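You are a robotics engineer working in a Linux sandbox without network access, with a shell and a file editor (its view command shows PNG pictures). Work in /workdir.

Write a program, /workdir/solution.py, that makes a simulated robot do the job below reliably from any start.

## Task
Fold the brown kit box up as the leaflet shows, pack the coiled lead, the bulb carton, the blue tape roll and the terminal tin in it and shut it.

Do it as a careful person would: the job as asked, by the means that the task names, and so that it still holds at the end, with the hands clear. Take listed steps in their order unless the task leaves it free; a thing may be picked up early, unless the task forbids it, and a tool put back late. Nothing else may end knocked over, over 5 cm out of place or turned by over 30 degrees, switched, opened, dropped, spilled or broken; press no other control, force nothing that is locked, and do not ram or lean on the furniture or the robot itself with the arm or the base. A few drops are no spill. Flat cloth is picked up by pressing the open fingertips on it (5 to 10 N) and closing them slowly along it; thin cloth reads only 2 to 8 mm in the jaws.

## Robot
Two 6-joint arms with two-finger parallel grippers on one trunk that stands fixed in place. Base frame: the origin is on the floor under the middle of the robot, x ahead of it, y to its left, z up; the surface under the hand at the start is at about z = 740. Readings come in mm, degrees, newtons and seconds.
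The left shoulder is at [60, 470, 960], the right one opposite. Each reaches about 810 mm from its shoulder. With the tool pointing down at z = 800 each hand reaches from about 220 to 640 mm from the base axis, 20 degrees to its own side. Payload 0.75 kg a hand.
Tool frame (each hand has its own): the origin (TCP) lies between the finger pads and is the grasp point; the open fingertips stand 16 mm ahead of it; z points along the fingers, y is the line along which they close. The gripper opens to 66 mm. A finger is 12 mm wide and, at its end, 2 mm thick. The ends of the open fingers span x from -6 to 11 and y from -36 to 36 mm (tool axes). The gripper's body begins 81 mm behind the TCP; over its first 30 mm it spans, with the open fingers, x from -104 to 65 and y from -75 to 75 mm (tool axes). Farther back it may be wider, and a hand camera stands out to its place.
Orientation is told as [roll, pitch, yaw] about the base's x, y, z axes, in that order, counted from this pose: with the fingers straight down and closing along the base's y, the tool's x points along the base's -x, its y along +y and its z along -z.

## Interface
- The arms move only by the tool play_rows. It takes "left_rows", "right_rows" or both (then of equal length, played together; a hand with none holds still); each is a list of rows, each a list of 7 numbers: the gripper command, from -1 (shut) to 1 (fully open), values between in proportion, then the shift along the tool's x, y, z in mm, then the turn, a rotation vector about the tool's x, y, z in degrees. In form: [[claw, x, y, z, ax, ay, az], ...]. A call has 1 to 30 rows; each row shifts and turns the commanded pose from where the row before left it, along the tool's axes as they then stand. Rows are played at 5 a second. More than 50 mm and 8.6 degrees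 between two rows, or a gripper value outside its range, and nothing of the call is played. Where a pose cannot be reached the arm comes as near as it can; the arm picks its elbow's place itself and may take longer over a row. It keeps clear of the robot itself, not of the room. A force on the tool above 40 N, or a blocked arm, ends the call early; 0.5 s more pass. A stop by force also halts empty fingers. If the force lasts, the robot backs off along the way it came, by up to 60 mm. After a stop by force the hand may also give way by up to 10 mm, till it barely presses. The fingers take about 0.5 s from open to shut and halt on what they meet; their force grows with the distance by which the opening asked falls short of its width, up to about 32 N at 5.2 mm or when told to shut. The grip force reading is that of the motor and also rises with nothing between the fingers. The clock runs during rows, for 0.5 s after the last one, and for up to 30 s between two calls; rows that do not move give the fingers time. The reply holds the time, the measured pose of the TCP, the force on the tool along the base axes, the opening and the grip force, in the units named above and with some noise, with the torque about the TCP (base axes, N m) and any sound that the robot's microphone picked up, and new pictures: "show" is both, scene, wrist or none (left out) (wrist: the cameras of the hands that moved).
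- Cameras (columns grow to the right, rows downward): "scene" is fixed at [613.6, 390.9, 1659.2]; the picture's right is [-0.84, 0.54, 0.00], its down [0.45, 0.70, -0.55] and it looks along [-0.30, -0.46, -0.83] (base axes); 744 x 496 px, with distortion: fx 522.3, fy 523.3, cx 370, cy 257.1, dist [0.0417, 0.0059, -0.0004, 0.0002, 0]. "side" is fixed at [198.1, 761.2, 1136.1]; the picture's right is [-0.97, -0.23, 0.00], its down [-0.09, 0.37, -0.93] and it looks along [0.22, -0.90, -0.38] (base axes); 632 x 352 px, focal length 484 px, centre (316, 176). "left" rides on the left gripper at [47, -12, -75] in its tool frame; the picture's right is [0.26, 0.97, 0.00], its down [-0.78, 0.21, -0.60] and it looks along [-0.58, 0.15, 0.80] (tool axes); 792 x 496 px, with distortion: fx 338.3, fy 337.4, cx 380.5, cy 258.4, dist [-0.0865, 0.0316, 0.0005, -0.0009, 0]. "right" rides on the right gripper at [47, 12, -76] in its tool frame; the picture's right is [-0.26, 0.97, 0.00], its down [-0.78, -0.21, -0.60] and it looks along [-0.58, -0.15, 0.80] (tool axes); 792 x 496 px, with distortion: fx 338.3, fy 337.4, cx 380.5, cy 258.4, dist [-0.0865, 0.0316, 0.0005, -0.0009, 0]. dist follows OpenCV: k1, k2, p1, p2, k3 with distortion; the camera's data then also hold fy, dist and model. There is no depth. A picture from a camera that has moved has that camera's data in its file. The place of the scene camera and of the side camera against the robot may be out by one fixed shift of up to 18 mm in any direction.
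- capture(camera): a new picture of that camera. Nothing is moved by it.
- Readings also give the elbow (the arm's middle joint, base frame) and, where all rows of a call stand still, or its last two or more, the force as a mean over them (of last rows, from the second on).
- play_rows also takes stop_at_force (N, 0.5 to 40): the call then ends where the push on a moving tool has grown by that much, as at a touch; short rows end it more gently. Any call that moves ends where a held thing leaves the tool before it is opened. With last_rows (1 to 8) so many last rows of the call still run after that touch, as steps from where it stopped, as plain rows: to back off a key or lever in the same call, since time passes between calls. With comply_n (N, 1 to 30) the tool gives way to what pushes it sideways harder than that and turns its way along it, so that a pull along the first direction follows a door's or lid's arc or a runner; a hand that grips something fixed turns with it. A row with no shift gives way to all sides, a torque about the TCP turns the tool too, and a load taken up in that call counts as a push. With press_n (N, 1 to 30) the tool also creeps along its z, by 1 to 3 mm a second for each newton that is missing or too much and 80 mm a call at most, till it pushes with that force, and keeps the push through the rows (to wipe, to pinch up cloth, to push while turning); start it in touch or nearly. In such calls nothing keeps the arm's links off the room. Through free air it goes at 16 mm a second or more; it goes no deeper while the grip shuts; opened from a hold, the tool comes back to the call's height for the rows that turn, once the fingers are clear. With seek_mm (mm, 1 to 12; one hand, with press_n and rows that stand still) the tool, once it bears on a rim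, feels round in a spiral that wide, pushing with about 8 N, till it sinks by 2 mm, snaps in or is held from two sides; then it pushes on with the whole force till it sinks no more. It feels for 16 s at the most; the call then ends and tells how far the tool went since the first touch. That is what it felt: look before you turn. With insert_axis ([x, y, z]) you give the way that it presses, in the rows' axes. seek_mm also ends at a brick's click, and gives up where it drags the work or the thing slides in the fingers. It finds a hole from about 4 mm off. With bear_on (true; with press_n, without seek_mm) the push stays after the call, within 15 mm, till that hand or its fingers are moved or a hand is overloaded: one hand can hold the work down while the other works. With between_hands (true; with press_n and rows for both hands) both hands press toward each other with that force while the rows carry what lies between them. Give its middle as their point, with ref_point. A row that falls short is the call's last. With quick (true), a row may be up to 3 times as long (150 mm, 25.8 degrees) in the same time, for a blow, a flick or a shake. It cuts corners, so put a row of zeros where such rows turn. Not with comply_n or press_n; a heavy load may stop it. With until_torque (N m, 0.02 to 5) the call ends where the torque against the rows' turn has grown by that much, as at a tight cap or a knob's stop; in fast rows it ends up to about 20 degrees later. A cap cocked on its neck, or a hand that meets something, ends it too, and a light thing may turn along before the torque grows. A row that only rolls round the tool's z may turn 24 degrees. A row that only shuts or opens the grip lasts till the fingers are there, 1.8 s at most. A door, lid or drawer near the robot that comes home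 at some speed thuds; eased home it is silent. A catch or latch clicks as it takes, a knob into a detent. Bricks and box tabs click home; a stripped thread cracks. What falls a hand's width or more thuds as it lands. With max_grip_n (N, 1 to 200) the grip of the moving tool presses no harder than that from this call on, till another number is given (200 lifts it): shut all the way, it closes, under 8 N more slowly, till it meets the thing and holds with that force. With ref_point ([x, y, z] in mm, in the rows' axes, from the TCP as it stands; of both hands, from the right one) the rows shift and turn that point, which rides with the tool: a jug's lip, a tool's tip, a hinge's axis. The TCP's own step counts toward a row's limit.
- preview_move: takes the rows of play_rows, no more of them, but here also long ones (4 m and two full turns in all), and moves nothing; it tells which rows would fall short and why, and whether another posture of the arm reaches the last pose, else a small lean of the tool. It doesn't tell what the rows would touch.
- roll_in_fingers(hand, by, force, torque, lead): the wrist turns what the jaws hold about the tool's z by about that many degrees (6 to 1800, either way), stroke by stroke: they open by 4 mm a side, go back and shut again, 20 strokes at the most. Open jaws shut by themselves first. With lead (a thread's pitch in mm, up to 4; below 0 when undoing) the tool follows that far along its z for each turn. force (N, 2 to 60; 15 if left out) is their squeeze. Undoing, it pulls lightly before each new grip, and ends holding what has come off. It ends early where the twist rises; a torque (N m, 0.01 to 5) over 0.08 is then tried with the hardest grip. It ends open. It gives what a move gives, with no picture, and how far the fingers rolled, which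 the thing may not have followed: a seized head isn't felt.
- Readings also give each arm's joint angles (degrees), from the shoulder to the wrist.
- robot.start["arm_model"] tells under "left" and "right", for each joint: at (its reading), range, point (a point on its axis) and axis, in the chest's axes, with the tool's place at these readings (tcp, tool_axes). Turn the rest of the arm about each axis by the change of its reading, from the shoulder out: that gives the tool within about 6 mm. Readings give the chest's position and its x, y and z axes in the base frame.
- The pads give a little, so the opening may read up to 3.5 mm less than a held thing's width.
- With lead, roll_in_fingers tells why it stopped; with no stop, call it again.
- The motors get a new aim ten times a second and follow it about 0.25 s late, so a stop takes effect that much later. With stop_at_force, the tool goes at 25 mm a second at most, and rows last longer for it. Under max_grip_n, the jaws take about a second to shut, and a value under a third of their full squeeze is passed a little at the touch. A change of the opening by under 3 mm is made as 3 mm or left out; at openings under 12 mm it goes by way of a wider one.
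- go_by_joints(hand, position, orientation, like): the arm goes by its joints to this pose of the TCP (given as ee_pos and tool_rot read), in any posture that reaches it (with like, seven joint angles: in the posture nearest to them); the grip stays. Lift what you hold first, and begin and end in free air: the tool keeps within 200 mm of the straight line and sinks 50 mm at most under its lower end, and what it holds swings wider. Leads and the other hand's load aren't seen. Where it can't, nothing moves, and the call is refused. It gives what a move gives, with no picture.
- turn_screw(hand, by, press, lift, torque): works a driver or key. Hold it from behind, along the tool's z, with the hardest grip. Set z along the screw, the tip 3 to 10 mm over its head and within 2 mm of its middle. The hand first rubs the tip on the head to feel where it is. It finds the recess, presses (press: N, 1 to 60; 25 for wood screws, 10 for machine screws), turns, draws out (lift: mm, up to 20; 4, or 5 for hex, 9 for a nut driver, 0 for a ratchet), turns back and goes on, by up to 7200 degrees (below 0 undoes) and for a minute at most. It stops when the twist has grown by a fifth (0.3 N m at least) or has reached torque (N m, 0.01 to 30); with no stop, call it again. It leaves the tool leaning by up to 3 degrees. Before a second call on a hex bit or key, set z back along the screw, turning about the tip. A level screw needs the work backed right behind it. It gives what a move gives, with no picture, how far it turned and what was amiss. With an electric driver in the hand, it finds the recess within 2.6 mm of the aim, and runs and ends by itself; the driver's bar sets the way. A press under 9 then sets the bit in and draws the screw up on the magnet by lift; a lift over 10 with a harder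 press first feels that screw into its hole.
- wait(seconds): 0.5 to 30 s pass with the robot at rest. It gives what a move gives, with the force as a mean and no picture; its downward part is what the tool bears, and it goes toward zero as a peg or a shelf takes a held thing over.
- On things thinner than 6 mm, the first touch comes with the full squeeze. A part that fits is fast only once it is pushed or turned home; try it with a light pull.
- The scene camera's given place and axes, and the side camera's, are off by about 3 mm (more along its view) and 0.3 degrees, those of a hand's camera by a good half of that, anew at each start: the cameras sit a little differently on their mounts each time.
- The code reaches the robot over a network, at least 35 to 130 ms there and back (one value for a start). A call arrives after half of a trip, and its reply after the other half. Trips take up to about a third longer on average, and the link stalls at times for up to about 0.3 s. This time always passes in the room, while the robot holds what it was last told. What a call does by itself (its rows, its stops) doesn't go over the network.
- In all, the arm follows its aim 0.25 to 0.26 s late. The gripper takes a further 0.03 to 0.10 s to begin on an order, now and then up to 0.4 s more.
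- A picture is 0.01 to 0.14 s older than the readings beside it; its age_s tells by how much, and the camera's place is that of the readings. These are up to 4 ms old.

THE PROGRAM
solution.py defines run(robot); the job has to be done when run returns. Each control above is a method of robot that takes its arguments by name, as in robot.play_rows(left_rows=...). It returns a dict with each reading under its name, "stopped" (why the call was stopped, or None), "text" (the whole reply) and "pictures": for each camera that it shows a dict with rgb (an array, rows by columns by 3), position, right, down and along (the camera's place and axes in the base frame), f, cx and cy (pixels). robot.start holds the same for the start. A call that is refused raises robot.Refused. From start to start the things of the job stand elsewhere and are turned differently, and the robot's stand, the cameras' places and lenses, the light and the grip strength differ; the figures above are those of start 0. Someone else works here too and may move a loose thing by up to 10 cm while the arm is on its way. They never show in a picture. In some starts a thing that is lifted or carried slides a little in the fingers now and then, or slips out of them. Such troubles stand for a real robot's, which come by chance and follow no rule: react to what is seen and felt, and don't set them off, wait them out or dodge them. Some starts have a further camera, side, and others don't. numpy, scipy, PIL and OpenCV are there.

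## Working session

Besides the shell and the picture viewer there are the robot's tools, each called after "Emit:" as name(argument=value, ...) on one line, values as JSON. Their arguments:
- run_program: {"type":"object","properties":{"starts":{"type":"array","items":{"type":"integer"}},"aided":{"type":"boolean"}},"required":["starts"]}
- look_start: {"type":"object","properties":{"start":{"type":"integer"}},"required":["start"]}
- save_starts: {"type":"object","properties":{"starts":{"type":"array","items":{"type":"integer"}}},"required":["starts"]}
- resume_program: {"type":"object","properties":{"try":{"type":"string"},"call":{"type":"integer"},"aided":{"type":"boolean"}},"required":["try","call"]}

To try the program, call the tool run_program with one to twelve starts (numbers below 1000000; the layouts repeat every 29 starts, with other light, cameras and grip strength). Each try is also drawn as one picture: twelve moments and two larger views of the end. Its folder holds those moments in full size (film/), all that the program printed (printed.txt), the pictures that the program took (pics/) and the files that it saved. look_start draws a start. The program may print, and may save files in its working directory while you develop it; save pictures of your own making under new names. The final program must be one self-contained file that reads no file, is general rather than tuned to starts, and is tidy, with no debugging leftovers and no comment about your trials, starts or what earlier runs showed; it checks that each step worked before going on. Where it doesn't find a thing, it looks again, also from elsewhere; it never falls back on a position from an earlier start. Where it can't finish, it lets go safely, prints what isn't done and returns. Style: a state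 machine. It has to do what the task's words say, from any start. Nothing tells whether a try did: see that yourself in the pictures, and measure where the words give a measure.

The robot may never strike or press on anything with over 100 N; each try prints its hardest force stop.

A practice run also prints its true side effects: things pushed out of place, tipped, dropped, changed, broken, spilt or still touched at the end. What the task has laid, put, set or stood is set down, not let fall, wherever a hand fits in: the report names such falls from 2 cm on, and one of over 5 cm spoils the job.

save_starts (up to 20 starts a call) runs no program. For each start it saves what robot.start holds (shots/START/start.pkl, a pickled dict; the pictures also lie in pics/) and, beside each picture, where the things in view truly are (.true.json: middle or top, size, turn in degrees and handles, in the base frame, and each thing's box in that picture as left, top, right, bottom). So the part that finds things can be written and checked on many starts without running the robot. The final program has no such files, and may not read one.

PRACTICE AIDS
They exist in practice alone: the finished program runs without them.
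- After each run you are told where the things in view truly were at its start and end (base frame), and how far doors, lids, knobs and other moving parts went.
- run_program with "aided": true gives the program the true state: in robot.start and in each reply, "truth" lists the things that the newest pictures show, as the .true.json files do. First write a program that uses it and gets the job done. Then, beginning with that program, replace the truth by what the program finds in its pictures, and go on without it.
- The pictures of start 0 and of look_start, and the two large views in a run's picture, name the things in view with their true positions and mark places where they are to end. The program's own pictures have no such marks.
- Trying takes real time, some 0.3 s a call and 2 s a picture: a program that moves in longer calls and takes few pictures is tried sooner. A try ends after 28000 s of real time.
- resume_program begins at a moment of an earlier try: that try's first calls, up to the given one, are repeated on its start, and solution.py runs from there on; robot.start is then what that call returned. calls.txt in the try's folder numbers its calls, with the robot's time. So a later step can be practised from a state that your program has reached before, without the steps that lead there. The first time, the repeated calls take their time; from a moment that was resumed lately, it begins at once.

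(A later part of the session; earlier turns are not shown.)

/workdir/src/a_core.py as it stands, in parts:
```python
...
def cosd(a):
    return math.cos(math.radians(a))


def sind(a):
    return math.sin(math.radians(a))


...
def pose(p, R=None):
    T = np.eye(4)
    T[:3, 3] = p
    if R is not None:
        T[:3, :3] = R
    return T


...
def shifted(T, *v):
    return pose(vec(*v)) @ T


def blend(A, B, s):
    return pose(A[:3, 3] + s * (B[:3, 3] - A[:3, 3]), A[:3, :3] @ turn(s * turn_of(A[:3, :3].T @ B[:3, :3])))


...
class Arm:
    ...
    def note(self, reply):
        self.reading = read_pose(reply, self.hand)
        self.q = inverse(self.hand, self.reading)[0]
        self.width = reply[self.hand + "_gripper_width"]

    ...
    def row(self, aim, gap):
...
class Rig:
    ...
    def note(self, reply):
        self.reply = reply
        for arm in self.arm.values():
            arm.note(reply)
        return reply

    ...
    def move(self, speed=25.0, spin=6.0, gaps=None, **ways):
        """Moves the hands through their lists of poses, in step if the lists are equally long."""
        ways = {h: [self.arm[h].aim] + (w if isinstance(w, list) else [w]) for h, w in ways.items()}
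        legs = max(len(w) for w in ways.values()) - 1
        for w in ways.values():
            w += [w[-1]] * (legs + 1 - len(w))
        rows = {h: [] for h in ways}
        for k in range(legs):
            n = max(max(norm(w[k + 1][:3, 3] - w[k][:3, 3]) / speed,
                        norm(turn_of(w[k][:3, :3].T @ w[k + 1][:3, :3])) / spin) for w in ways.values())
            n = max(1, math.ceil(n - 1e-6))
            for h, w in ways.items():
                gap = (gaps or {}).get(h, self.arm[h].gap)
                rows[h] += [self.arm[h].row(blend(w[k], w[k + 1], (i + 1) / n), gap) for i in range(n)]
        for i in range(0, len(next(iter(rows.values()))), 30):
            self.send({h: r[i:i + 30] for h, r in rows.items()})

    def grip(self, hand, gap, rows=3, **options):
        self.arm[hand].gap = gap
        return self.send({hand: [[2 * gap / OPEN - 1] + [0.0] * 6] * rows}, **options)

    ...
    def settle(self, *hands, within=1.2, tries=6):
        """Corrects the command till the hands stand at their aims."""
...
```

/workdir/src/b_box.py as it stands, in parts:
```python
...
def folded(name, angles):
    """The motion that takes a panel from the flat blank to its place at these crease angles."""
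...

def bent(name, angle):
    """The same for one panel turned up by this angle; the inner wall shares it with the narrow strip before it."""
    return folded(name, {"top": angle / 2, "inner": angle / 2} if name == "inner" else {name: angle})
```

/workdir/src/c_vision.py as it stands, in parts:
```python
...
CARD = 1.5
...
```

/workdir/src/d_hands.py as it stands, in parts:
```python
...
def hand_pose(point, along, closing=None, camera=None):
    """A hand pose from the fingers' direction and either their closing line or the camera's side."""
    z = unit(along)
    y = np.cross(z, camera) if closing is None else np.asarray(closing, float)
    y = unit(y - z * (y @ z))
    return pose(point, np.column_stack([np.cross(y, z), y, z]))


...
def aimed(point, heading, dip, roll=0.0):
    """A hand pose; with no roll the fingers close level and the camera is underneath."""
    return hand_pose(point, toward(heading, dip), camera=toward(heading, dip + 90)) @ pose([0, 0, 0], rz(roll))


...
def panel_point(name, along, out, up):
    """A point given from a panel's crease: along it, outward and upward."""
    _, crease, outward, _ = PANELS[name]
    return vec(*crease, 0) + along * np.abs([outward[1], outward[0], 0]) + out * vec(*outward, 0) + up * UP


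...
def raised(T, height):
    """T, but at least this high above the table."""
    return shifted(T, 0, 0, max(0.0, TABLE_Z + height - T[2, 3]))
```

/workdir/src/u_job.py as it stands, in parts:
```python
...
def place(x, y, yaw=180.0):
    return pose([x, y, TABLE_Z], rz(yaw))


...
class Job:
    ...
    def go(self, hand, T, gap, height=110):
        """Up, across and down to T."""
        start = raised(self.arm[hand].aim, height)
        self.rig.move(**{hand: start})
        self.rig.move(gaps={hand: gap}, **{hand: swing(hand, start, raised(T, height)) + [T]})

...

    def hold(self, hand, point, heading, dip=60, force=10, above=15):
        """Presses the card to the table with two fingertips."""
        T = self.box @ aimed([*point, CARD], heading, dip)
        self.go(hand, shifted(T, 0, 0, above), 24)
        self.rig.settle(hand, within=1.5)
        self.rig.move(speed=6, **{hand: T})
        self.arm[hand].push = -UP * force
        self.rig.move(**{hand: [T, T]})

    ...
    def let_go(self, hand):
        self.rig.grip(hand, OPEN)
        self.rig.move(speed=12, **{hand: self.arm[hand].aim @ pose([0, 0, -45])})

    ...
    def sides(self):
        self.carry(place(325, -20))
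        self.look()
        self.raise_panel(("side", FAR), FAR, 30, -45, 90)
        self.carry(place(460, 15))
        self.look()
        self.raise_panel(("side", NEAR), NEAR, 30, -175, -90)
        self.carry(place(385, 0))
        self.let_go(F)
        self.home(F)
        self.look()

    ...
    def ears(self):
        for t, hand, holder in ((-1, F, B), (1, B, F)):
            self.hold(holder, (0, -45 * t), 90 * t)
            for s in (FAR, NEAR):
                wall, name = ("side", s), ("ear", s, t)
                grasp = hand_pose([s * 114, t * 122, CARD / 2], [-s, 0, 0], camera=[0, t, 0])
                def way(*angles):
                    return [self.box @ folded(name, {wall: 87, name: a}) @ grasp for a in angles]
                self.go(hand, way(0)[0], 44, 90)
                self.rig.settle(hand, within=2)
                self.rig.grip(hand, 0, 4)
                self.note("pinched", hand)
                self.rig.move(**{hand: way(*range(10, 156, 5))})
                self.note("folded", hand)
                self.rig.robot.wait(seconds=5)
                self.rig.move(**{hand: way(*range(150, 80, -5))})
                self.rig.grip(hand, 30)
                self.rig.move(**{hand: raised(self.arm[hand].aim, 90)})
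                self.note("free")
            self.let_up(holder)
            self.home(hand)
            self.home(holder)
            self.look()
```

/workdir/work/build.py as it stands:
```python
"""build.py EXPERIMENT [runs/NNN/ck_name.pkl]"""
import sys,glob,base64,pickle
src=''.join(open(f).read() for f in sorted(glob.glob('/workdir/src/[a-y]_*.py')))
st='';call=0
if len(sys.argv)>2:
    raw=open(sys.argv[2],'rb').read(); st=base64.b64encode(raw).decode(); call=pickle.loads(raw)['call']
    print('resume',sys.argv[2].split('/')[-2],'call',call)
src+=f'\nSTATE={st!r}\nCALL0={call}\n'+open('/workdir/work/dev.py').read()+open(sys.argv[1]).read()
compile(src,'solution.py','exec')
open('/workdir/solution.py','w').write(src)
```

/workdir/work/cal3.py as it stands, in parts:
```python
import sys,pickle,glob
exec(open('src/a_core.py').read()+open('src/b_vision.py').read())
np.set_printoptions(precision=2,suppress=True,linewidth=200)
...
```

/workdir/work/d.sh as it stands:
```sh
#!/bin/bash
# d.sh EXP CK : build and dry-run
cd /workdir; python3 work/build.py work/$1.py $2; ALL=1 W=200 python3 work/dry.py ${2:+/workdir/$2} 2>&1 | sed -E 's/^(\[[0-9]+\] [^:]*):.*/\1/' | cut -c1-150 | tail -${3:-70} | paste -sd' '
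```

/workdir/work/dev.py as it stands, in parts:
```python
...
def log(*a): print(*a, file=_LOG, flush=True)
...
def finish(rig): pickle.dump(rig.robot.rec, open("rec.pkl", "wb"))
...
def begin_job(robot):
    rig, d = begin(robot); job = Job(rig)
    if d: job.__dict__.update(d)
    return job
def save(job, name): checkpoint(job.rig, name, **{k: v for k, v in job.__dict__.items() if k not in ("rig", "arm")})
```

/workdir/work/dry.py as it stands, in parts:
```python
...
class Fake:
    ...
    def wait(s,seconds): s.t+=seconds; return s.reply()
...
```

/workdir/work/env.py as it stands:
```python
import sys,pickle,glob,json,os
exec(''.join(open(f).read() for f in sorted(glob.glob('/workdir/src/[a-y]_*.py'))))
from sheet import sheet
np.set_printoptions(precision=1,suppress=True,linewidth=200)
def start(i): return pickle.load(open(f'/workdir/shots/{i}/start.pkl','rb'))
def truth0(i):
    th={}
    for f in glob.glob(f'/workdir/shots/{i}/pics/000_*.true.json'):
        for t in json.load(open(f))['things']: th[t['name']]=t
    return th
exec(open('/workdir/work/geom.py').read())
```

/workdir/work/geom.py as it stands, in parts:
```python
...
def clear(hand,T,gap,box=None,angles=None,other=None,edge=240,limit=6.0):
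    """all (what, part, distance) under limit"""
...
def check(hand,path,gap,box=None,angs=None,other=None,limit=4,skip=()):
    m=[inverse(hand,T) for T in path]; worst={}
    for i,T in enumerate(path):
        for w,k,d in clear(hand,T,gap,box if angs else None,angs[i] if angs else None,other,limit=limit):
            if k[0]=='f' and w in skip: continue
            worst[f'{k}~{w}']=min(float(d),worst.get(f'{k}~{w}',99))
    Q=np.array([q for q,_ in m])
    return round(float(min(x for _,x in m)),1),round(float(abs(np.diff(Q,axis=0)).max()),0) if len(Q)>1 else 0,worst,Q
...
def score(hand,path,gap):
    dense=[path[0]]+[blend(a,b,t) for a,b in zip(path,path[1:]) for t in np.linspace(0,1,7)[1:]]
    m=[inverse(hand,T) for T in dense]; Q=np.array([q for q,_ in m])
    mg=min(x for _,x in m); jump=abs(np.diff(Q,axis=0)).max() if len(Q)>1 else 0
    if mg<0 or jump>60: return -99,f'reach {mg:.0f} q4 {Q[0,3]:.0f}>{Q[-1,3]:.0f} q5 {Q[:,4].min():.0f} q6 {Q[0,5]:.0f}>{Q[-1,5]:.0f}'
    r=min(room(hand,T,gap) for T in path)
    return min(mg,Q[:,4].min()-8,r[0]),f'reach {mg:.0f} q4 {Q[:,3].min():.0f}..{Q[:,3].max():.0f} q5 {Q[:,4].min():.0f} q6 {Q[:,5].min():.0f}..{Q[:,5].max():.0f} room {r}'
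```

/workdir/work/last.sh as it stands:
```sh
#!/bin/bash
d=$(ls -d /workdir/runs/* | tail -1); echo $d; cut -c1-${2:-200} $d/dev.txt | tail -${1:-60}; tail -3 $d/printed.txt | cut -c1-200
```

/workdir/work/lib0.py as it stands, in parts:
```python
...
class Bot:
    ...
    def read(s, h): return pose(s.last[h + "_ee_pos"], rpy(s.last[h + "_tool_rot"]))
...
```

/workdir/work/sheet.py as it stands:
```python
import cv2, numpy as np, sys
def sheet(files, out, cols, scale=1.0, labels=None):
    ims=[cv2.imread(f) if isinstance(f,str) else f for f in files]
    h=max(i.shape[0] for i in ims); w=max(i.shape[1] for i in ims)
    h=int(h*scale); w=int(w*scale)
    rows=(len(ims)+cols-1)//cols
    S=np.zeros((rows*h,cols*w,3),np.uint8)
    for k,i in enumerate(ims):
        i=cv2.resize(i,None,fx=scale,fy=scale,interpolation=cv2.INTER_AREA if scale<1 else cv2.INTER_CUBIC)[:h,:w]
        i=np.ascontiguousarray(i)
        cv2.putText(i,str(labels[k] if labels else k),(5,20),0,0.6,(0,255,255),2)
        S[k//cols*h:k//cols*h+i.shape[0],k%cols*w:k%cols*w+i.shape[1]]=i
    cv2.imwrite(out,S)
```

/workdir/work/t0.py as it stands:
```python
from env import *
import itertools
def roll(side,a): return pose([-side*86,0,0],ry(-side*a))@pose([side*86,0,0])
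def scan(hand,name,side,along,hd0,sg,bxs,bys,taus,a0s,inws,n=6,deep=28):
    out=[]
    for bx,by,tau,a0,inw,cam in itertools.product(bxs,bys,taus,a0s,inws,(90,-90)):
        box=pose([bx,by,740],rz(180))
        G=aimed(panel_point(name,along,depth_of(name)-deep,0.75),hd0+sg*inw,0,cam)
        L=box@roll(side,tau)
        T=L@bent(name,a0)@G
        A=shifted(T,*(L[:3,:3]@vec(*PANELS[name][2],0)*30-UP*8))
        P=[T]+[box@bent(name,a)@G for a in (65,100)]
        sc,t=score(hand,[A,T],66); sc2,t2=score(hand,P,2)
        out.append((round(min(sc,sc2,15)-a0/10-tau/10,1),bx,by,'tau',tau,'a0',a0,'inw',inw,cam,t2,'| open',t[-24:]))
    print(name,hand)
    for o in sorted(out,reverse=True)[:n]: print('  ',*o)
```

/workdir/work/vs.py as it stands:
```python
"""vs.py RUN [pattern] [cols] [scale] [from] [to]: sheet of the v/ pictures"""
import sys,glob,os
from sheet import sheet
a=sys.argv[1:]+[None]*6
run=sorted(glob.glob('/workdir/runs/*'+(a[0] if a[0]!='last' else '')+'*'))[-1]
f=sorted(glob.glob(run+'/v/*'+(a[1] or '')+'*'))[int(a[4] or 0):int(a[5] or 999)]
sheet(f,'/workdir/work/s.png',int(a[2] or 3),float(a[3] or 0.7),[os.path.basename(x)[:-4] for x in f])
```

```bash
cd /workdir/work; cat > t.py <<'E'
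from t0 import *
for bx in (375,):
 box=place(bx,0)
 for t,hand,oh in ((-1,'left','right'),):
  for s in (-1,1):
    for lean in (-20,-10,0,10,20):
        wall,name=("side",s),("ear",s,t)
        G=hand_pose([s*114,t*122,0.75],[-s*cosd(lean),t*sind(lean),0],camera=[0,t,0])
        P=[box@folded(name,{wall:87,name:a})@G for a in np.linspace(0,145,6)]
        O=box@aimed([0,-55*t,1.5],90*t,58)
        print(bx,name,lean,score(hand,P,2),check(hand,P,2,other=(oh,O,24),limit=25)[2])
E
python3 t.py
```

```text
375 ('ear', -1, -1) -20 (np.float64(4.881474352269009), "reach 5 q4 -20..24 q5 33 q6 -70..110 room (89, 'cam~table')") {'rail~other.dummy': 14.6, 'body~other.dummy': 12.3, 'cam~other.dummy': 20.3, 'cam~other.body': 30.3}
375 ('ear', -1, -1) -10 (np.float64(9.560023622790808), "reach 10 q4 -8..12 q5 49 q6 -58..107 room (99, '')") {'rail~other.dummy': 23.2, 'cam~other.dummy': 16.1, 'body~other.dummy': 26.1}
375 ('ear', -1, -1) 0 (np.float64(12.41378295375533), "reach 12 q4 2..2 q5 66 q6 -50..101 room (99, '')") {'rail~other.dummy': 23.2, 'cam~other.dummy': 17.3}
375 ('ear', -1, -1) 10 (np.float64(12.814239507230383), "reach 13 q4 -5..13 q5 72 q6 -46..94 room (85, 'dummy~leaf')") {'rail~other.dummy': 29.5, 'cam~other.dummy': 26.9}
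375 ('ear', -1, -1) 20 (-99, 'reach -7 q4 -12>23 q5 71 q6 -44>87') {'rail~other.dummy': 30.1}
375 ('ear', 1, -1) -20 (np.float64(0.28809121979173824), "reach 0 q4 -1..30 q5 21 q6 -175..-63 room (27, 'rail~plat')") {'rail~other.dummy': 14.6, 'body~other.dummy': 12.4, 'cam~other.dummy': 26.7}
375 ('ear', 1, -1) -10 (np.float64(1.005396135860991), "reach 1 q4 -2..11 q5 32 q6 -174..-40 room (27, 'rail~plat')") {'rail~other.dummy': 23.2, 'cam~other.dummy': 21.1, 'body~other.dummy': 26.1}
375 ('ear', 1, -1) 0 (np.float64(2.332434130072585), "reach 2 q4 -4..-3 q5 44 q6 -173..-29 room (28, 'rail~plat')") {'rail~other.dummy': 23.1, 'cam~other.dummy': 19.0}
375 ('ear', 1, -1) 10 (np.float64(4.955494739303674), "reach 5 q4 -17..-6 q5 38 q6 -170..-23 room (18, 'dummy~plat')") {'rail~other.dummy': 30.0, 'dummy~plat': 18.4, 'cam~other.dummy': 27.6}
375 ('ear', 1, -1) 20 (2, "reach 12 q4 -34..-12 q5 22 q6 -163..-21 room (2, 'dummy~plat')") {'rail~plat': 24.1, 'rail~other.dummy': 30.1, 'dummy~plat': 2.1}
```

```bash
cd /workdir; python3 - <<'E'
s=open('src/u_job.py').read()
s=s.replace('(0, -45 * t), 90 * t)','(0, -55 * t), 90 * t)').replace('[-s, 0, 0], camera=[0, t, 0]','[-s, 0.1 * t, 0], camera=[0, t, 0]').replace('range(10, 156, 5)','range(10, 141, 5)').replace('range(150, 80, -5)','range(135, 75, -5)').replace('place(385, 0)','place(380, 0)')
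open('src/u_job.py','w').write(s)
E
work/d.sh e16 runs/012_start5/ck_ready.pkl 22
```

```text
resume 012_start5 call 50
[157] folded [158] held [168] folded [169] held [175] look CHECKPOINT sides 175 [191] pinched [193] folded [197] free [207] pinched [209] folded [213] free [218] look [238] pinched [240] folded [244] free [250] pinched [252] folded [256] free [261] look CHECKPOINT ears 261 
```

Emit:
resume_program(try="012_start5", call=50, aided=true)

```text
start 5: the program ran to its end; ended at 410 s after 155 calls; force stops 0; side effects: none; picture: runs/025_start5/film.png
truly, at the start (base frame, mm): brown kit box middle [413.0, 9.0, 741.0], turned 179.0 degrees; coiled lead middle [277.0, 240.0, 750.0], turned 178.0 degrees; brown kit box inside top [413.0, 8.0, 742.0], turned 179.0 degrees; bulb carton middle [526.0, 295.0, 754.0], turned -119.0 degrees; blue tape roll middle [604.0, 184.0, 749.0], turned 116.0 degrees; terminal tin middle [328.0, -432.0, 750.0], turned 172.0 degrees; brown kit box right back ear middle [299.0, -101.0, 741.0], turned to 0.0 degrees (shut 90.0, open 0.0); brown kit box back wall middle [411.0, -103.0, 741.0], turned to -0.0 degrees (shut 90.0, open 0.0); brown kit box inner wall middle [416.0, 179.0, 741.0], turned to -0.0 degrees (shut 90.0, open 0.0); brown kit box right side middle [300.0, 11.0, 741.0], turned to -0.0 degrees (shut 90.0, open 0.0); brown kit box right lid wing middle [306.0, -212.0, 741.0], turned to 0.0 degrees (shut 90.0, open 0.0); brown kit box wall top middle [415.0, 150.0, 741.0], turned to -0.0 degrees (shut 90.0, open 0.0); brown kit box lid middle [409.0, -210.0, 741.0], turned to 0.0 degrees (shut 90.0, open 0.0); brown kit box front wall middle [415.0, 121.0, 741.0], turned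 to -0.0 degrees (shut 90.0, open 0.0); brown kit box left front ear middle [527.0, 119.0, 741.0], turned to -0.0 degrees (shut 90.0, open 0.0); brown kit box left back ear middle [524.0, -104.0, 741.0], turned to 0.0 degrees (shut 90.0, open 0.0)
truly, at the end (base frame, mm): brown kit box middle [393.0, 0.0, 741.0], turned 179.0 degrees; coiled lead middle [277.0, 240.0, 750.0], turned 178.0 degrees; brown kit box inside top [393.0, -1.0, 743.0], turned 179.0 degrees; bulb carton middle [526.0, 295.0, 754.0], turned -119.0 degrees; blue tape roll middle [604.0, 184.0, 749.0], turned 116.0 degrees; terminal tin middle [328.0, -432.0, 750.0], turned 172.0 degrees; brown kit box right front ear middle [331.0, 96.0, 771.0], turned to 65.7 degrees (shut 90.0, open 0.0); brown kit box inner wall middle [395.0, 165.0, 758.0], turned to 37.0 degrees (shut 90.0, open 0.0); brown kit box right back ear middle [330.0, -87.0, 771.0], turned to 79.2 degrees (shut 90.0, open 0.0); brown kit box right lid wing middle [287.0, -221.0, 741.0], turned to 0.1 degrees (shut 90.0, open 0.0); brown kit box lid middle [390.0, -219.0, 741.0], turned to 0.0 degrees (shut 90.0, open 0.0); brown kit box wall top middle [395.0, 142.0, 742.0], turned to 0.9 degrees (shut 90.0, open 0.0); brown kit box front wall middle [394.0, 112.0, 742.0], turned to 0.8 degrees (shut 90.0, open 0.0); brown kit box back wall middle [392.0, -112.0, 741.0], turned to -0.0 degrees (shut 90.0, open 0.0); brown kit box left front ear middle [460.0, 93.0, 773.0], turned to 69.2 degrees (shut 90.0, open 0.0); brown kit box left back ear middle [457.0, -88.0, 773.0], turned to 80.2 degrees (shut 90.0, open 0.0)
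truly, parts that move: brown kit box right back ear turns from 90 (shut) to 0 (open) degrees: 0 at the start, -5.6 to 135.9 on the way, 79.2 at the end; brown kit box back wall turns from 90 (shut) to 0 (open) degrees: -0 at the start, -0.9 to 5 on the way, -0 at the end; brown kit box inner wall turns from 90 (shut) to 0 (open) degrees: -0 at the start, -0 to 45.6 on the way, 37 at the end; brown kit box right side turns from 90 (shut) to 0 (open) degrees: -0 at the start, -2.1 to 138.7 on the way, 82.6 at the end; brown kit box right lid wing turns from 90 (shut) to 0 (open) degrees: 0 at the start, 0 to 0.1 on the way, 0.1 at the end; brown kit box wall top turns from 90 (shut) to 0 (open) degrees: -0 at the start, -0 to 14.3 on the way, 0.9 at the end; brown kit box lid turns from 90 (shut) to 0 (open) degrees: 0 at the start, -0.1 to 0.4 on the way, 0 at the end; brown kit box front wall turns from 90 (shut) to 0 (open) degrees: -0 at the start, -0 to 6.4 on the way, 0.8 at the end
```

```bash
cd /workdir; work/last.sh 200 | grep -v "  L at" | cut -c1-150; cd work; python3 vs.py last "" 4 0.45 8
```

```text
/workdir/runs/025_start5
[57] seesaw: box [311.0, 11.0, 761.0] -177.0 tilt 15 | 
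[62] outside: box [311.0, 12.0, 761.0] -177.0 tilt 15 | 
[65] inside: box [311.0, 13.0, 761.0] -177.0 tilt 15 | 
[67] pinched: box [312.0, 14.0, 760.0] -177.0 tilt 14 | RS=-2 FW=6 WT=12 IW=12
[71] cranked: box [315.0, 10.0, 743.0] -178.0 tilt 1 | FW=3 WT=3 IW=44
[71] look: box [315.0, 10.0, 743.0] -178.0 tilt 1 | FW=3 WT=3 IW=44
CHECKPOINT handle 71
[72] look: box [327.0, -19.0, 743.0] 179.0 tilt 1 | FW=3 WT=3 IW=44
[74] tilted: box [325.0, -17.0, 769.0] 178.0 tilt 18 | FW=2 WT=3 IW=44
[80] outside: box [325.0, -17.0, 769.0] 178.0 tilt 18 | FW=2 WT=3 IW=44
[82] inside: box [325.0, -17.0, 769.0] 178.0 tilt 18 | FW=2 WT=3 IW=44
[84] pinched: box [321.0, -16.0, 768.0] 177.0 tilt 18 | LS=27 FW=4 WT=2 IW=44
[85] down: box [328.0, -17.0, 743.0] 178.0 tilt 1 | LS=64 WT=2 IW=45
[86] cranked: box [328.0, -17.0, 742.0] 178.0 tilt 1 | LS=70 FW=2 WT=3 IW=45
[90] look: box [329.0, -17.0, 743.0] 178.0 tilt 1 | LS=47 FW=2 WT=3 IW=45
[91] look: box [458.0, 16.0, 743.0] 179.0 tilt 1 | LS=47 FW=2 WT=3 IW=44
[93] tilted: box [463.0, 16.0, 772.0] 178.0 tilt 17 | LS=47 FW=3 WT=3 IW=46
[97] outside: box [464.0, 16.0, 771.0] 178.0 tilt 17 | LS=47 FW=3 WT=3 IW=46
[100] inside: box [464.0, 16.0, 771.0] 178.0 tilt 17 | LS=47 FW=3 WT=3 IW=46
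[102] pinched: box [466.0, 17.0, 767.0] 179.0 tilt 17 | LS=47 RS=26 FW=4 WT=2 IW=44 BW=5
[103] down: box [463.0, 20.0, 742.0] 179.0 tilt 0 | LS=47 RS=62 FW=4 WT=2 IW=43
[104] cranked: box [462.0, 18.0, 741.0] 178.0 tilt 0 | LS=47 RS=70 FW=6 WT=2 IW=42
[108] look: box [461.0, 17.0, 743.0] 178.0 tilt 1 | LS=47 RS=46 FW=4 WT=2 IW=43
[113] look: box [382.0, 2.0, 741.0] 179.0 tilt 0 | LS=47? RS=46? IW=38
CHECKPOINT raised 113
[126] folded: box [386.0, 7.0, 741.0] 179.0 tilt 0 | LS=129 RS=46 IW=37
[127] held: box [386.0, 7.0, 741.0] 179.0 tilt 0 | LS=135 RS=46 IW=37
[132] folded: box [386.0, 7.0, 741.0] 179.0 tilt 0 | LS=80 RS=137 RFE=-2 RBE=-2 IW=37
[133] held: box [386.0, 7.0, 741.0] 179.0 tilt 0 | LS=79 RS=139 RFE=-6 RBE=-6 IW=37
[139] look: box [386.0, 6.0, 741.0] 179.0 tilt 0 | LS=79? RS=82? IW=37
CHECKPOINT sides 139
[150] pinched: box [387.0, 8.0, 741.0] 179.0 tilt 0 | LS=88 RS=82 IW=37
[152] folded: box [388.0, 7.0, 741.0] 179.0 tilt 0 | LS=87 RS=82 LFE=141 IW=37
[156] free: box [387.0, 8.0, 741.0] 179.0 tilt 0 | LS=80 RS=82 LFE=79 IW=37
[161] pinched: box [387.0, 8.0, 741.0] 179.0 tilt 0 | LS=80 RS=86 LFE=79 IW=37
[163] folded: box [388.0, 7.0, 741.0] 179.0 tilt 0 | LS=80 RS=88 LFE=79 RFE=140 IW=37
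[167] free: box [389.0, 7.0, 741.0] 179.0 tilt 0 | LS=80 RS=82 LFE=79 RFE=80 IW=37
[172] look: box [388.0, 6.0, 741.0] 179.0 tilt 0 | LS=80? RS=82? LFE=79 RFE=80 IW=37
[183] pinched: box [389.0, -2.0, 742.0] 178.0 tilt 0 | LS=81 RS=92 LFE=72 RFE=67 IW=37
[185] folded: box [390.0, -2.0, 741.0] 178.0 tilt 0 | LS=80 RS=92 LFE=70 RFE=66 LBE=142 IW=37
[189] free: box [389.0, -3.0, 741.0] 178.0 tilt 0 | LS=78 RS=92 LFE=70 RFE=65 LBE=80 IW=37
[194] pinched: box [389.0, -3.0, 741.0] 178.0 tilt 0 | LS=78 RS=92 LFE=69 RFE=65 LBE=80? IW=37
[196] folded: box [393.0, 0.0, 742.0] 179.0 tilt 0 | LS=77 RS=88 LFE=69 RFE=63 LBE=80 RBE=135 IW=37
[200] free: box [394.0, 0.0, 741.0] 179.0 tilt 0 | LS=77 RS=83 LFE=69 RFE=66 LBE=80 RBE=79 IW=37
[205] look: box [393.0, 0.0, 741.0] 179.0 tilt 0 | LS=77? RS=83? LFE=69 RFE=66 LBE=80 RBE=79 IW=37
CHECKPOINT ears 205
```

View /workdir/work/s.png

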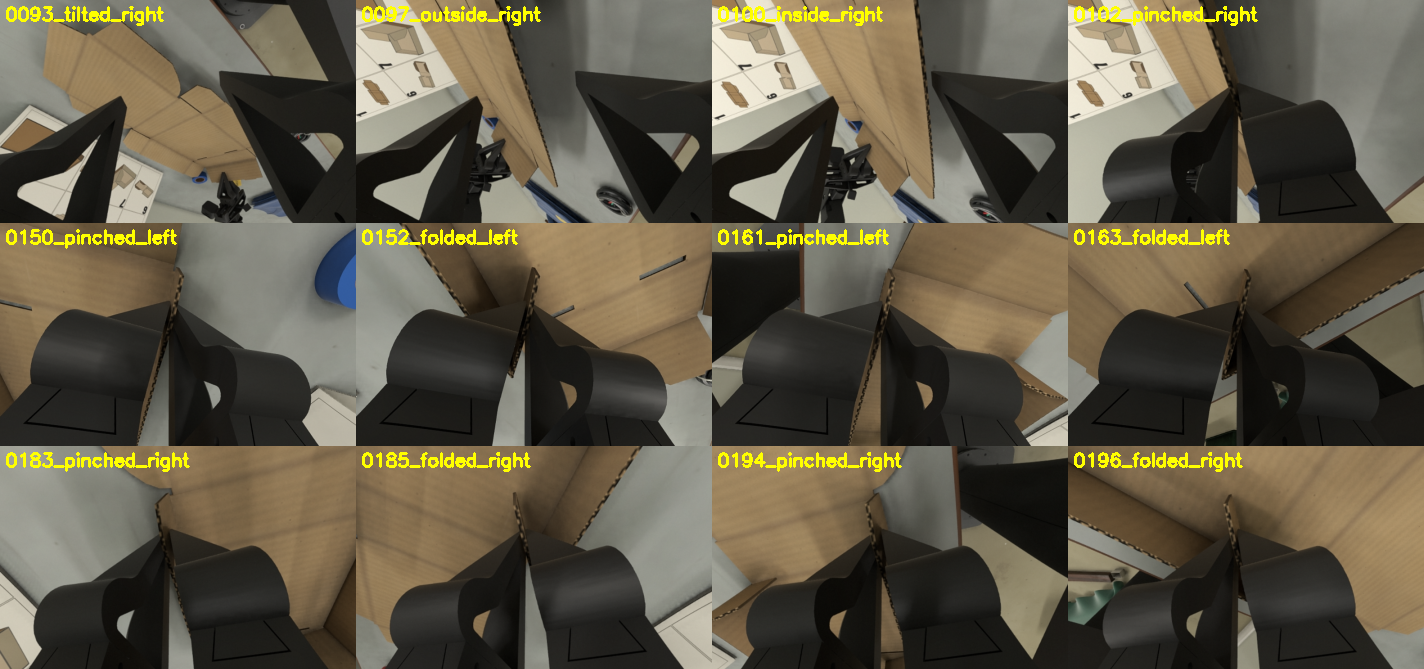

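```bash
cd /workdir; python3 - <<'E'
s=open('src/a_core.py').read()
old=s[s.index("            for h, w in ways.items():\n                gap ="):s.index("        for i in range(0, len(next(iter(rows")]
new='''            for h, w in ways.items():
                gap = (gaps or {}).get(h, self.arm[h].gap)
                steps = np.linspace(self.arm[h].gap, gap[k], n + 1)[1:] if isinstance(gap, list) else [gap] * n
                rows[h] += [self.arm[h].row(blend(w[k], w[k + 1], (i + 1) / n), float(steps[i])) for i in range(n)]
'''
s=s.replace(old,new)
open('src/a_core.py','w').write(s)
s=open('src/b_box.py').read()
s=s[:s.index('\n\ndef bent')]
open('src/b_box.py','w').write(s)
s=open('src/u_job.py').read()
import re
s=re.sub(r'bent\((name|"inner"), ([^()]*?)\)',r'folded(\1, {\1: \2})',s)
s=s.replace("shifted(T, 0, 0, above), 24)","shifted(T, 0, 0, above), 0)").replace("(0, -55 * t), 90 * t)","(0, -50 * t), 90 * t)")
s+='''
    def front(self):
        self.hold(B, (0, 50), -90)
        grasp = aimed(panel_point("inner", 0, 25, CARD / 2), 85, 0, -90)
        def way(*angles):
            return [self.box @ folded("inner", {"front": a, "inner": b}) @ grasp for a, b in angles]
        T = way((0, 48))[0]
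        self.go(F, T @ pose([0, 0, -35]), 50)
        self.rig.move(speed=8, left=T)
        self.rig.settle(F, within=2)
        self.rig.grip(F, 0, 4)
        self.note("pinched", F)
        self.rig.move(speed=8, left=way(*[(a, 48 - a / 5) for a in range(8, 89, 8)]))
        self.note("up", F, B)
        self.rig.robot.wait(seconds=3)
        self.rig.move(speed=8, left=way(*[(a, 36) for a in range(80, 44, -8)]))
        self.let_go(F)
        self.note("free", B)

    def roll_in(self):
        def stroke(*keys):
            way = [self.box @ aimed([0, y - gap / 2 * sind(dip), z - gap / 2 * cosd(dip)], 90, dip, -90) for y, z, gap, dip in keys]
            self.rig.move(speed=5, spin=4, gaps={F: [key[2] for key in keys]}, left=way)
            self.note("stroke", B)
        self.go(F, self.box @ aimed([0, -168, 44], 90, 40, -90), 14)
        stroke((-160, 50, 14, 40), (-115, 62, 25, 36), (-85, 72, 45, 30), (-62, 76, 55, 28))
        for keys in (((67, 38), (90, 50)), ((112, 62), (135, 75)), ((155, 84), (165, 88))):
            out = []
            for angle, dip in keys:
                y, z = -83 + 33 * sind(angle) - 3 * cosd(angle), 53 + 33 * cosd(angle) + 3 * sind(angle)
                out.append((y, z, (y + 87) / sind(dip), dip))
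            stroke(*out)
        self.rig.move(speed=3, left=self.box @ aimed([0, -83, 20], 90, 90, -90))
        self.rig.grip(F, 0, 6)
        self.note("squeezed", F, B)
        self.rig.grip(F, 30)
        self.rig.move(left=raised(self.arm[F].aim, 100))
        self.note("free", F, B)
'''
open('src/u_job.py','w').write(s)
E
grep -n "folded(name, {name" src/u_job.py | head; cat > work/e17.py <<'E'
def run(robot):
    job = begin_job(robot)
    try:
        job.front(); save(job, "front")
        job.roll_in(); save(job, "rolled")
    except Trouble as e: log("TROUBLE", e)
    finish(job.rig)
E
work/d.sh e17 runs/025_start5/ck_ears.pkl
```

```text
53:        T = box @ folded(name, {name: CAUGHT}) @ grasp
69:        self.rig.move(speed=8, **{hand: [self.box @ folded(name, {name: a}) @ grasp for a in way]})
113:                      right=[box @ folded(name, {name: CAUGHT + 35 * s}) @ grasp for box, s in zip(boxes, steps)])
resume 025_start5 call 205
[226] pinched TROUBLE the left hand can't reach [394.  76. 821.] 
```

```bash
cd /workdir; sed -i 's/(a, 48 - a \/ 5) for a in range(8, 89, 8)/(a, 48 - 0.3 * a) for a in range(7, 85, 7)/; s/(a, 36) for a in range(80, 44, -8)/(a, 60 - 0.45 * a) for a in range(77, 44, -7)/' src/u_job.py; work/d.sh e17 runs/025_start5/ck_ears.pkl
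```

```text
resume 025_start5 call 205
[226] pinched    DRY {'l.rail~other.dummy': 3.8} [229] up [234] free CHECKPOINT front 234 [238] stroke [240] stroke [242] stroke [244] stroke [248] squeezed [252] free CHECKPOINT rolled 252 
```

```bash
cd /workdir/work; cat > t.py <<'E'
from t0 import *
box=place(385,0)
ang={("side",1):82,("side",-1):82,**{("ear",s,t):80 for s in (1,-1) for t in (1,-1)}}
G=aimed(panel_point("inner",0,25,0.75),85,0,-90)
Fp=[(box@folded("inner",{"front":84,"inner":23})@G,2),(box@folded("inner",{"front":49,"inner":38})@G,66),(box@aimed([0,-83,20],90,90,-90),30),(box@aimed([0,-83,100],90,90,-90),30)]
out=[]
for x,y,hd,dip,roll in itertools.product((0,30),(25,40),(-90,-115),(55,65),(0,90,-90,180)):
    T=box@aimed([x,y,1.5],hd,dip,roll)
    sc,t=score('right',[T],0)
    if sc<5: continue
    c=[(d,w,k) for w,k,d in clear('right',T,0,box,ang,limit=30) if w not in('base','table','back')]
    for P,g in Fp: c+=[(d,w,k) for w,k,d in clear('right',T,0,other=('left',P,g),limit=30) if w!='table']
    m=min(c+[(30,'','')]); out.append((round(float(min(m[0],sc))),x,y,hd,dip,roll,str(m[1:]),t))
for o in sorted(out,reverse=True)[:10]: print(*o)
E
python3 t.py
```

```text
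11 0 25 -90 65 180 (('ear', -1, 1), 'rail') reach 26 q4 31..31 q5 34 q6 113..113 room (54, 'dummy~table')
11 0 25 -115 65 180 (('side', 1), 'rail') reach 19 q4 15..15 q5 22 q6 154..154 room (54, 'dummy~table')
9 30 25 -115 65 180 (('ear', 1, 1), 'rail') reach 16 q4 14..14 q5 19 q6 158..158 room (54, 'dummy~table')
8 0 40 -115 65 180 (('ear', 1, 1), 'f-1') reach 18 q4 18..18 q5 21 q6 150..150 room (54, 'dummy~table')
7 30 25 -90 65 180 (('ear', 1, 1), 'f-1') reach 27 q4 33..33 q5 30 q6 113..113 room (54, 'dummy~table')
6 0 40 -115 65 90 ('other.rail', 'rail') reach 18 q4 17..17 q5 21 q6 60..60 room (50, 'rail~table')
5 30 25 -115 65 90 ('other.rail', 'rail') reach 17 q4 14..14 q5 20 q6 67..67 room (50, 'rail~table')
5 0 40 -90 65 180 (('ear', -1, 1), 'f+1') reach 27 q4 33..33 q5 33 q6 110..110 room (54, 'dummy~table')
5 0 40 -115 65 -90 ('other.rail', 'rail') reach 18 q4 17..17 q5 21 q6 -118..-118 room (50, 'rail~table')
5 0 25 -90 55 180 (('ear', -1, 1), 'f+1') reach 26 q4 57..57 q5 29 q6 86..86 room (28, 'dummy~table')
```

```bash
cd /workdir; python3 - <<'E'
s=open('src/u_job.py').read()
s=s.replace("def hold(self, hand, point, heading, dip=60, force=10, above=15):","def hold(self, hand, point, heading, dip=60, roll=0, force=10, above=15):").replace("aimed([*point, CARD], heading, dip)","aimed([*point, CARD], heading, dip, roll)")
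s=s.replace("self.hold(B, (0, 50), -90)","self.hold(B, (0, 22), -95, 66, 180)").replace('self.note("up", F, B)','self.note("up", F, "side")').replace('self.note("free", B)','self.note("free", "side")').replace('self.note("stroke", B)','self.note("stroke", F, "side")').replace('"squeezed", F, B','"squeezed", F, "side"').replace('"free", F, B','"free", F, "scene"')
open('src/u_job.py','w').write(s)
E
work/d.sh e17 runs/025_start5/ck_ears.pkl
```

```text
resume 025_start5 call 205
[227] pinched [230] up [235] free CHECKPOINT front 235 [240] stroke [243] stroke [246] stroke [249] stroke [253] squeezed [257] free CHECKPOINT rolled 257 
```

Emit:
resume_program(try="025_start5", call=205, aided=true)

```text
start 5: the program ran to its end; ended at 478 s after 43 calls; force stops 0; side effects: kit box is still touched; picture: runs/026_start5/film.png
truly, at the start (base frame, mm): brown kit box middle [413.0, 9.0, 741.0], turned 179.0 degrees; coiled lead middle [277.0, 240.0, 750.0], turned 178.0 degrees; brown kit box inside top [413.0, 8.0, 742.0], turned 179.0 degrees; bulb carton middle [526.0, 295.0, 754.0], turned -119.0 degrees; blue tape roll middle [604.0, 184.0, 749.0], turned 116.0 degrees; terminal tin middle [328.0, -432.0, 750.0], turned 172.0 degrees; brown kit box right back ear middle [299.0, -101.0, 741.0], turned to 0.0 degrees (shut 90.0, open 0.0); brown kit box back wall middle [411.0, -103.0, 741.0], turned to -0.0 degrees (shut 90.0, open 0.0); brown kit box inner wall middle [416.0, 179.0, 741.0], turned to -0.0 degrees (shut 90.0, open 0.0); brown kit box right side middle [300.0, 11.0, 741.0], turned to -0.0 degrees (shut 90.0, open 0.0); brown kit box right lid wing middle [306.0, -212.0, 741.0], turned to 0.0 degrees (shut 90.0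, open 0.0); brown kit box wall top middle [415.0, 150.0, 741.0], turned to -0.0 degrees (shut 90.0, open 0.0); brown kit box lid middle [409.0, -210.0, 741.0], turned to 0.0 degrees (shut 90.0, open 0.0); brown kit box front wall middle [415.0, 121.0, 741.0], turned to -0.0 degrees (shut 90.0, open 0.0); brown kit box left front ear middle [527.0, 119.0, 741.0], turned to -0.0 degrees (shut 90.0, open 0.0); brown kit box left back ear middle [524.0, -104.0, 741.0], turned to 0.0 degrees (shut 90.0, open 0.0)
truly, at the end (base frame, mm): brown kit box middle [396.0, -1.0, 741.0], turned 178.0 degrees; coiled lead middle [277.0, 240.0, 750.0], turned 178.0 degrees; brown kit box inside top [396.0, -3.0, 742.0], turned 178.0 degrees; bulb carton middle [526.0, 295.0, 754.0], turned -119.0 degrees; blue tape roll middle [604.0, 184.0, 749.0], turned 116.0 degrees; terminal tin middle [328.0, -432.0, 750.0], turned 172.0 degrees; brown kit box inner wall middle [400.0, 113.0, 813.0], turned to 51.6 degrees (shut 90.0, open 0.0); brown kit box back wall middle [392.0, -113.0, 741.0], turned to 0.1 degrees (shut 90.0, open 0.0); brown kit box wall top middle [400.0, 118.0, 785.0], turned to 1.4 degrees (shut 90.0, open 0.0); brown kit box left back ear middle [456.0, -91.0, 772.0], turned to 80.1 degrees (shut 90.0, open 0.0); brown kit box right back ear middle [331.0, -87.0, 771.0], turned to 79.1 degrees (shut 90.0, open 0.0); brown kit box left side middle [487.0, -4.0, 767.0], turned to 80.0 degrees (shut 90.0, open 0.0); brown kit box front wall middle [399.0, 100.0, 762.0], turned to 52.6 degrees (shut 90.0, open 0.0); brown kit box right side middle [306.0, 2.0, 767.0], turned to 82.6 degrees (shut 90.0, open 0.0); brown kit box left front ear middle [461.0, 83.0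, 772.0], turned to 82.1 degrees (shut 90.0, open 0.0); brown kit box right front ear middle [338.0, 87.0, 771.0], turned to 82.1 degrees (shut 90.0, open 0.0)
truly, parts that move: brown kit box right back ear turns from 90 (shut) to 0 (open) degrees: 0 at the start, -5.6 to 135.9 on the way, 79.1 at the end; brown kit box back wall turns from 90 (shut) to 0 (open) degrees: -0 at the start, -0.9 to 5 on the way, 0.1 at the end; brown kit box inner wall turns from 90 (shut) to 0 (open) degrees: -0 at the start, -0 to 91.1 on the way, 51.6 at the end; brown kit box right side turns from 90 (shut) to 0 (open) degrees: -0 at the start, -2.1 to 138.7 on the way, 82.6 at the end; brown kit box right lid wing turns from 90 (shut) to 0 (open) degrees: 0 at the start, 0 to 0.1 on the way, 0.1 at the end; brown kit box wall top turns from 90 (shut) to 0 (open) degrees: -0 at the start, -0.2 to 14.7 on the way, 1.4 at the end; brown kit box lid turns from 90 (shut) to 0 (open) degrees: 0 at the start, -0.1 to 0.4 on the way, -0.1 at the end; brown kit box front wall turns from 90 (shut) to 0 (open) degrees: -0 at the start, -0 to 92.8 on the way, 52.6 at the end
```

```bash
cd /workdir; work/last.sh 200 | cut -c1-150; cd work; python3 vs.py last "" 4 0.45
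```

```text
/workdir/runs/026_start5
[218] pinched: box [393.0, 1.0, 741.0] 179.0 tilt 0 | LS=77 RS=83 LFE=69 RFE=66 LBE=80 RBE=79 WT=2 IW=44
       L at [   1.3 -159.1   17.5] miss [ 1.3  1.7 -1.8] w 1.5 R at [-2.9 20.6  3.8] miss [-2.9 -1.4  2.3] w 0.0
[221] up: box [394.0, 0.0, 741.0] 179.0 tilt 0 | LS=74 RS=76 LFE=88 RFE=88 LBE=80 RBE=79 FW=84 IW=24
       L at [ -1.7 -86.7  78.4] miss [-1.7 -2.1 -4.3] w 1.5 R at [-3.9 21.   3.5] miss [-3.9 -1.   2. ] w 0.0
[226] free: box [394.0, 1.0, 741.0] 179.0 tilt 0 | LS=74 RS=76 LFE=82 RFE=82 LBE=80 RBE=79 FW=45 IW=35
       L at [  -5.4 -128.1  116.1] miss [-1.5 -0.5  1.6] w 65.5 R at [-3.4 20.5  3.4] miss [-3.4 -1.5  1.9] w 0.0
CHECKPOINT front 226
[231] stroke: box [394.0, 1.0, 741.0] 179.0 tilt 0 | LS=75 RS=76 LFE=95 RFE=94 LBE=80 RBE=79 FW=91 WT=4 IW=48
       L at [ -5.2 -78.1  52.1] miss [-5.2 -3.2  0.4] w 53.2 R at [-3.4 20.5  3.4] miss [-3.4 -1.5  1.9] w 0.0
[234] stroke: box [394.0, 0.0, 741.0] 179.0 tilt 0 | LS=77 RS=77 LFE=101 RFE=101 LBE=80 RBE=79 FW=93 WT=10 IW=64
       L at [ -9.3 -70.7  51.6] miss [-9.3 -2.2 11.1] w 47.8 R at [-4.  21.   3.3] miss [-4.  -1.   1.8] w 0.0
[237] stroke: box [395.0, -1.0, 741.0] 178.0 tilt 0 | LS=79 RS=79 LFE=103 RFE=103 LBE=80 RBE=79 FW=93 WT=9 IW=76
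       L at [-10.9 -67.2  56.3] miss [-10.9   5.1  28.5] w 34.2 R at [-5.1 22.4  3.3] miss [-5.1  0.4  1.8] w 0.0
[240] stroke: box [395.0, -1.0, 741.0] 178.0 tilt 0 | LS=80 RS=80 LFE=103 RFE=103 LBE=80 RBE=79 FW=93 WT=8 IW=81
       L at [-11.2 -67.4  57.1] miss [-11.2  11.9  35.5] w 31.0 R at [-5.2 22.5  3.3] miss [-5.2  0.5  1.8] w 0.0
[244] squeezed: box [396.0, -1.0, 741.0] 178.0 tilt 0 | LS=83 RS=83 LFE=102 RFE=102 LBE=80 RBE=79 FW=92 WT=7 IW=91
       L at [-12.5 -73.1  55.4] miss [-12.5   9.9  35.4] w 20.2 R at [-5.6 22.7  3.2] miss [-5.6  0.7  1.7] w 0.0
[248] free: box [396.0, -1.0, 741.0] 178.0 tilt 0 | LS=80 RS=83 LFE=82 RFE=82 LBE=80 RBE=79 FW=53 IW=52
       L at [ -4.7 -82.9 100.2] miss [-4.7  0.1  0.2] w 30.0 R at [-5.2 22.7  3.5] miss [-5.2  0.7  2. ] w 0.0
CHECKPOINT rolled 248
```

View /workdir/work/s.png

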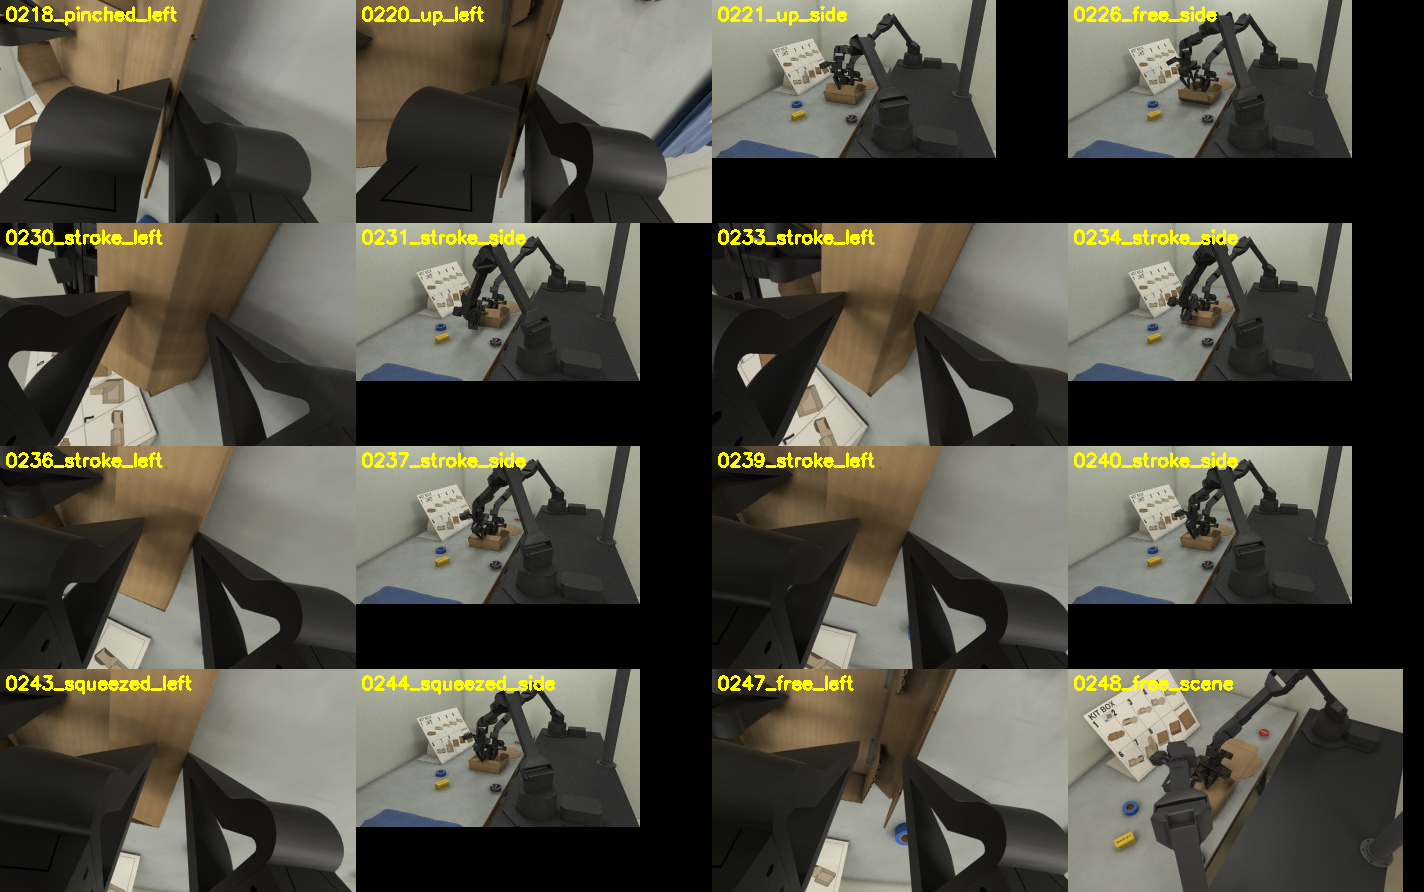

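```bash
cd /workdir/work; python3 - <<'E'
import cv2,numpy as np,glob
d='/workdir/runs/026_start5/'
a=cv2.imread(d+'v/0243_squeezed_left.png'); b=cv2.imread(d+'v/0247_free_left.png')
c=cv2.resize(cv2.imread(d+'v/0244_squeezed_side.png')[120:230,215:390],(792,496),interpolation=cv2.INTER_CUBIC)
e=cv2.resize(cv2.imread(d+'v/0234_stroke_side.png')[120:230,215:390],(792,496),interpolation=cv2.INTER_CUBIC)
cv2.imwrite('s.png',cv2.resize(np.vstack([np.hstack([a,b]),np.hstack([e,c])]),None,fx=0.8,fy=0.8))
import pickle
for n,k,kw,r in pickle.load(open(d+'rec.pkl','rb')):
    if n>228 and k=='play_rows': print(n,r['left_contact_force'],r['left_finger_force'],r['left_gripper_width'],r['right_contact_force'])
print(r['text'][:1500])
E
ls /workdir/runs/026_start5/ /workdir/runs/026_start5/film
```

```text
229 [-5.5, 4.8, 5.3] 0.0 53.2 [-0.6, -0.6, 13.0]
232 [-3.0, 6.1, 4.6] 0.1 47.8 [-0.4, -0.7, 13.0]
235 [-13.8, 15.1, 28.7] 10.9 34.2 [0.3, -0.6, 12.6]
238 [-11.6, 13.1, 33.2] 26.9 31.0 [0.1, -1.6, 11.7]
241 [-12.6, 13.2, 30.8] 26.8 28.2 [-0.2, -1.4, 12.9]
242 [-9.6, 11.5, 34.1] 26.7 20.2 [0.9, -2.4, 12.5]
245 [-9.6, 11.4, 30.9] 0.1 28.8 [-0.3, -1.8, 14.1]
246 [0.8, -0.9, -5.6] 0.0 30.0 [-0.1, -1.6, 14.7]
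taken
/workdir/runs/026_start5/:
calls.txt
ck_front.pkl
ck_rolled.pkl
dev.txt
film
film.png
pics
printed.txt
rec.pkl
solution.py
v

/workdir/runs/026_start5/film:
00_85s.png
01_104s.png
02_117s.png
03_139s.png
04_168s.png
05_200s.png
06_227s.png
07_268s.png
08_320s.png
09_385s.png
10_428s.png
11_478s.png
```

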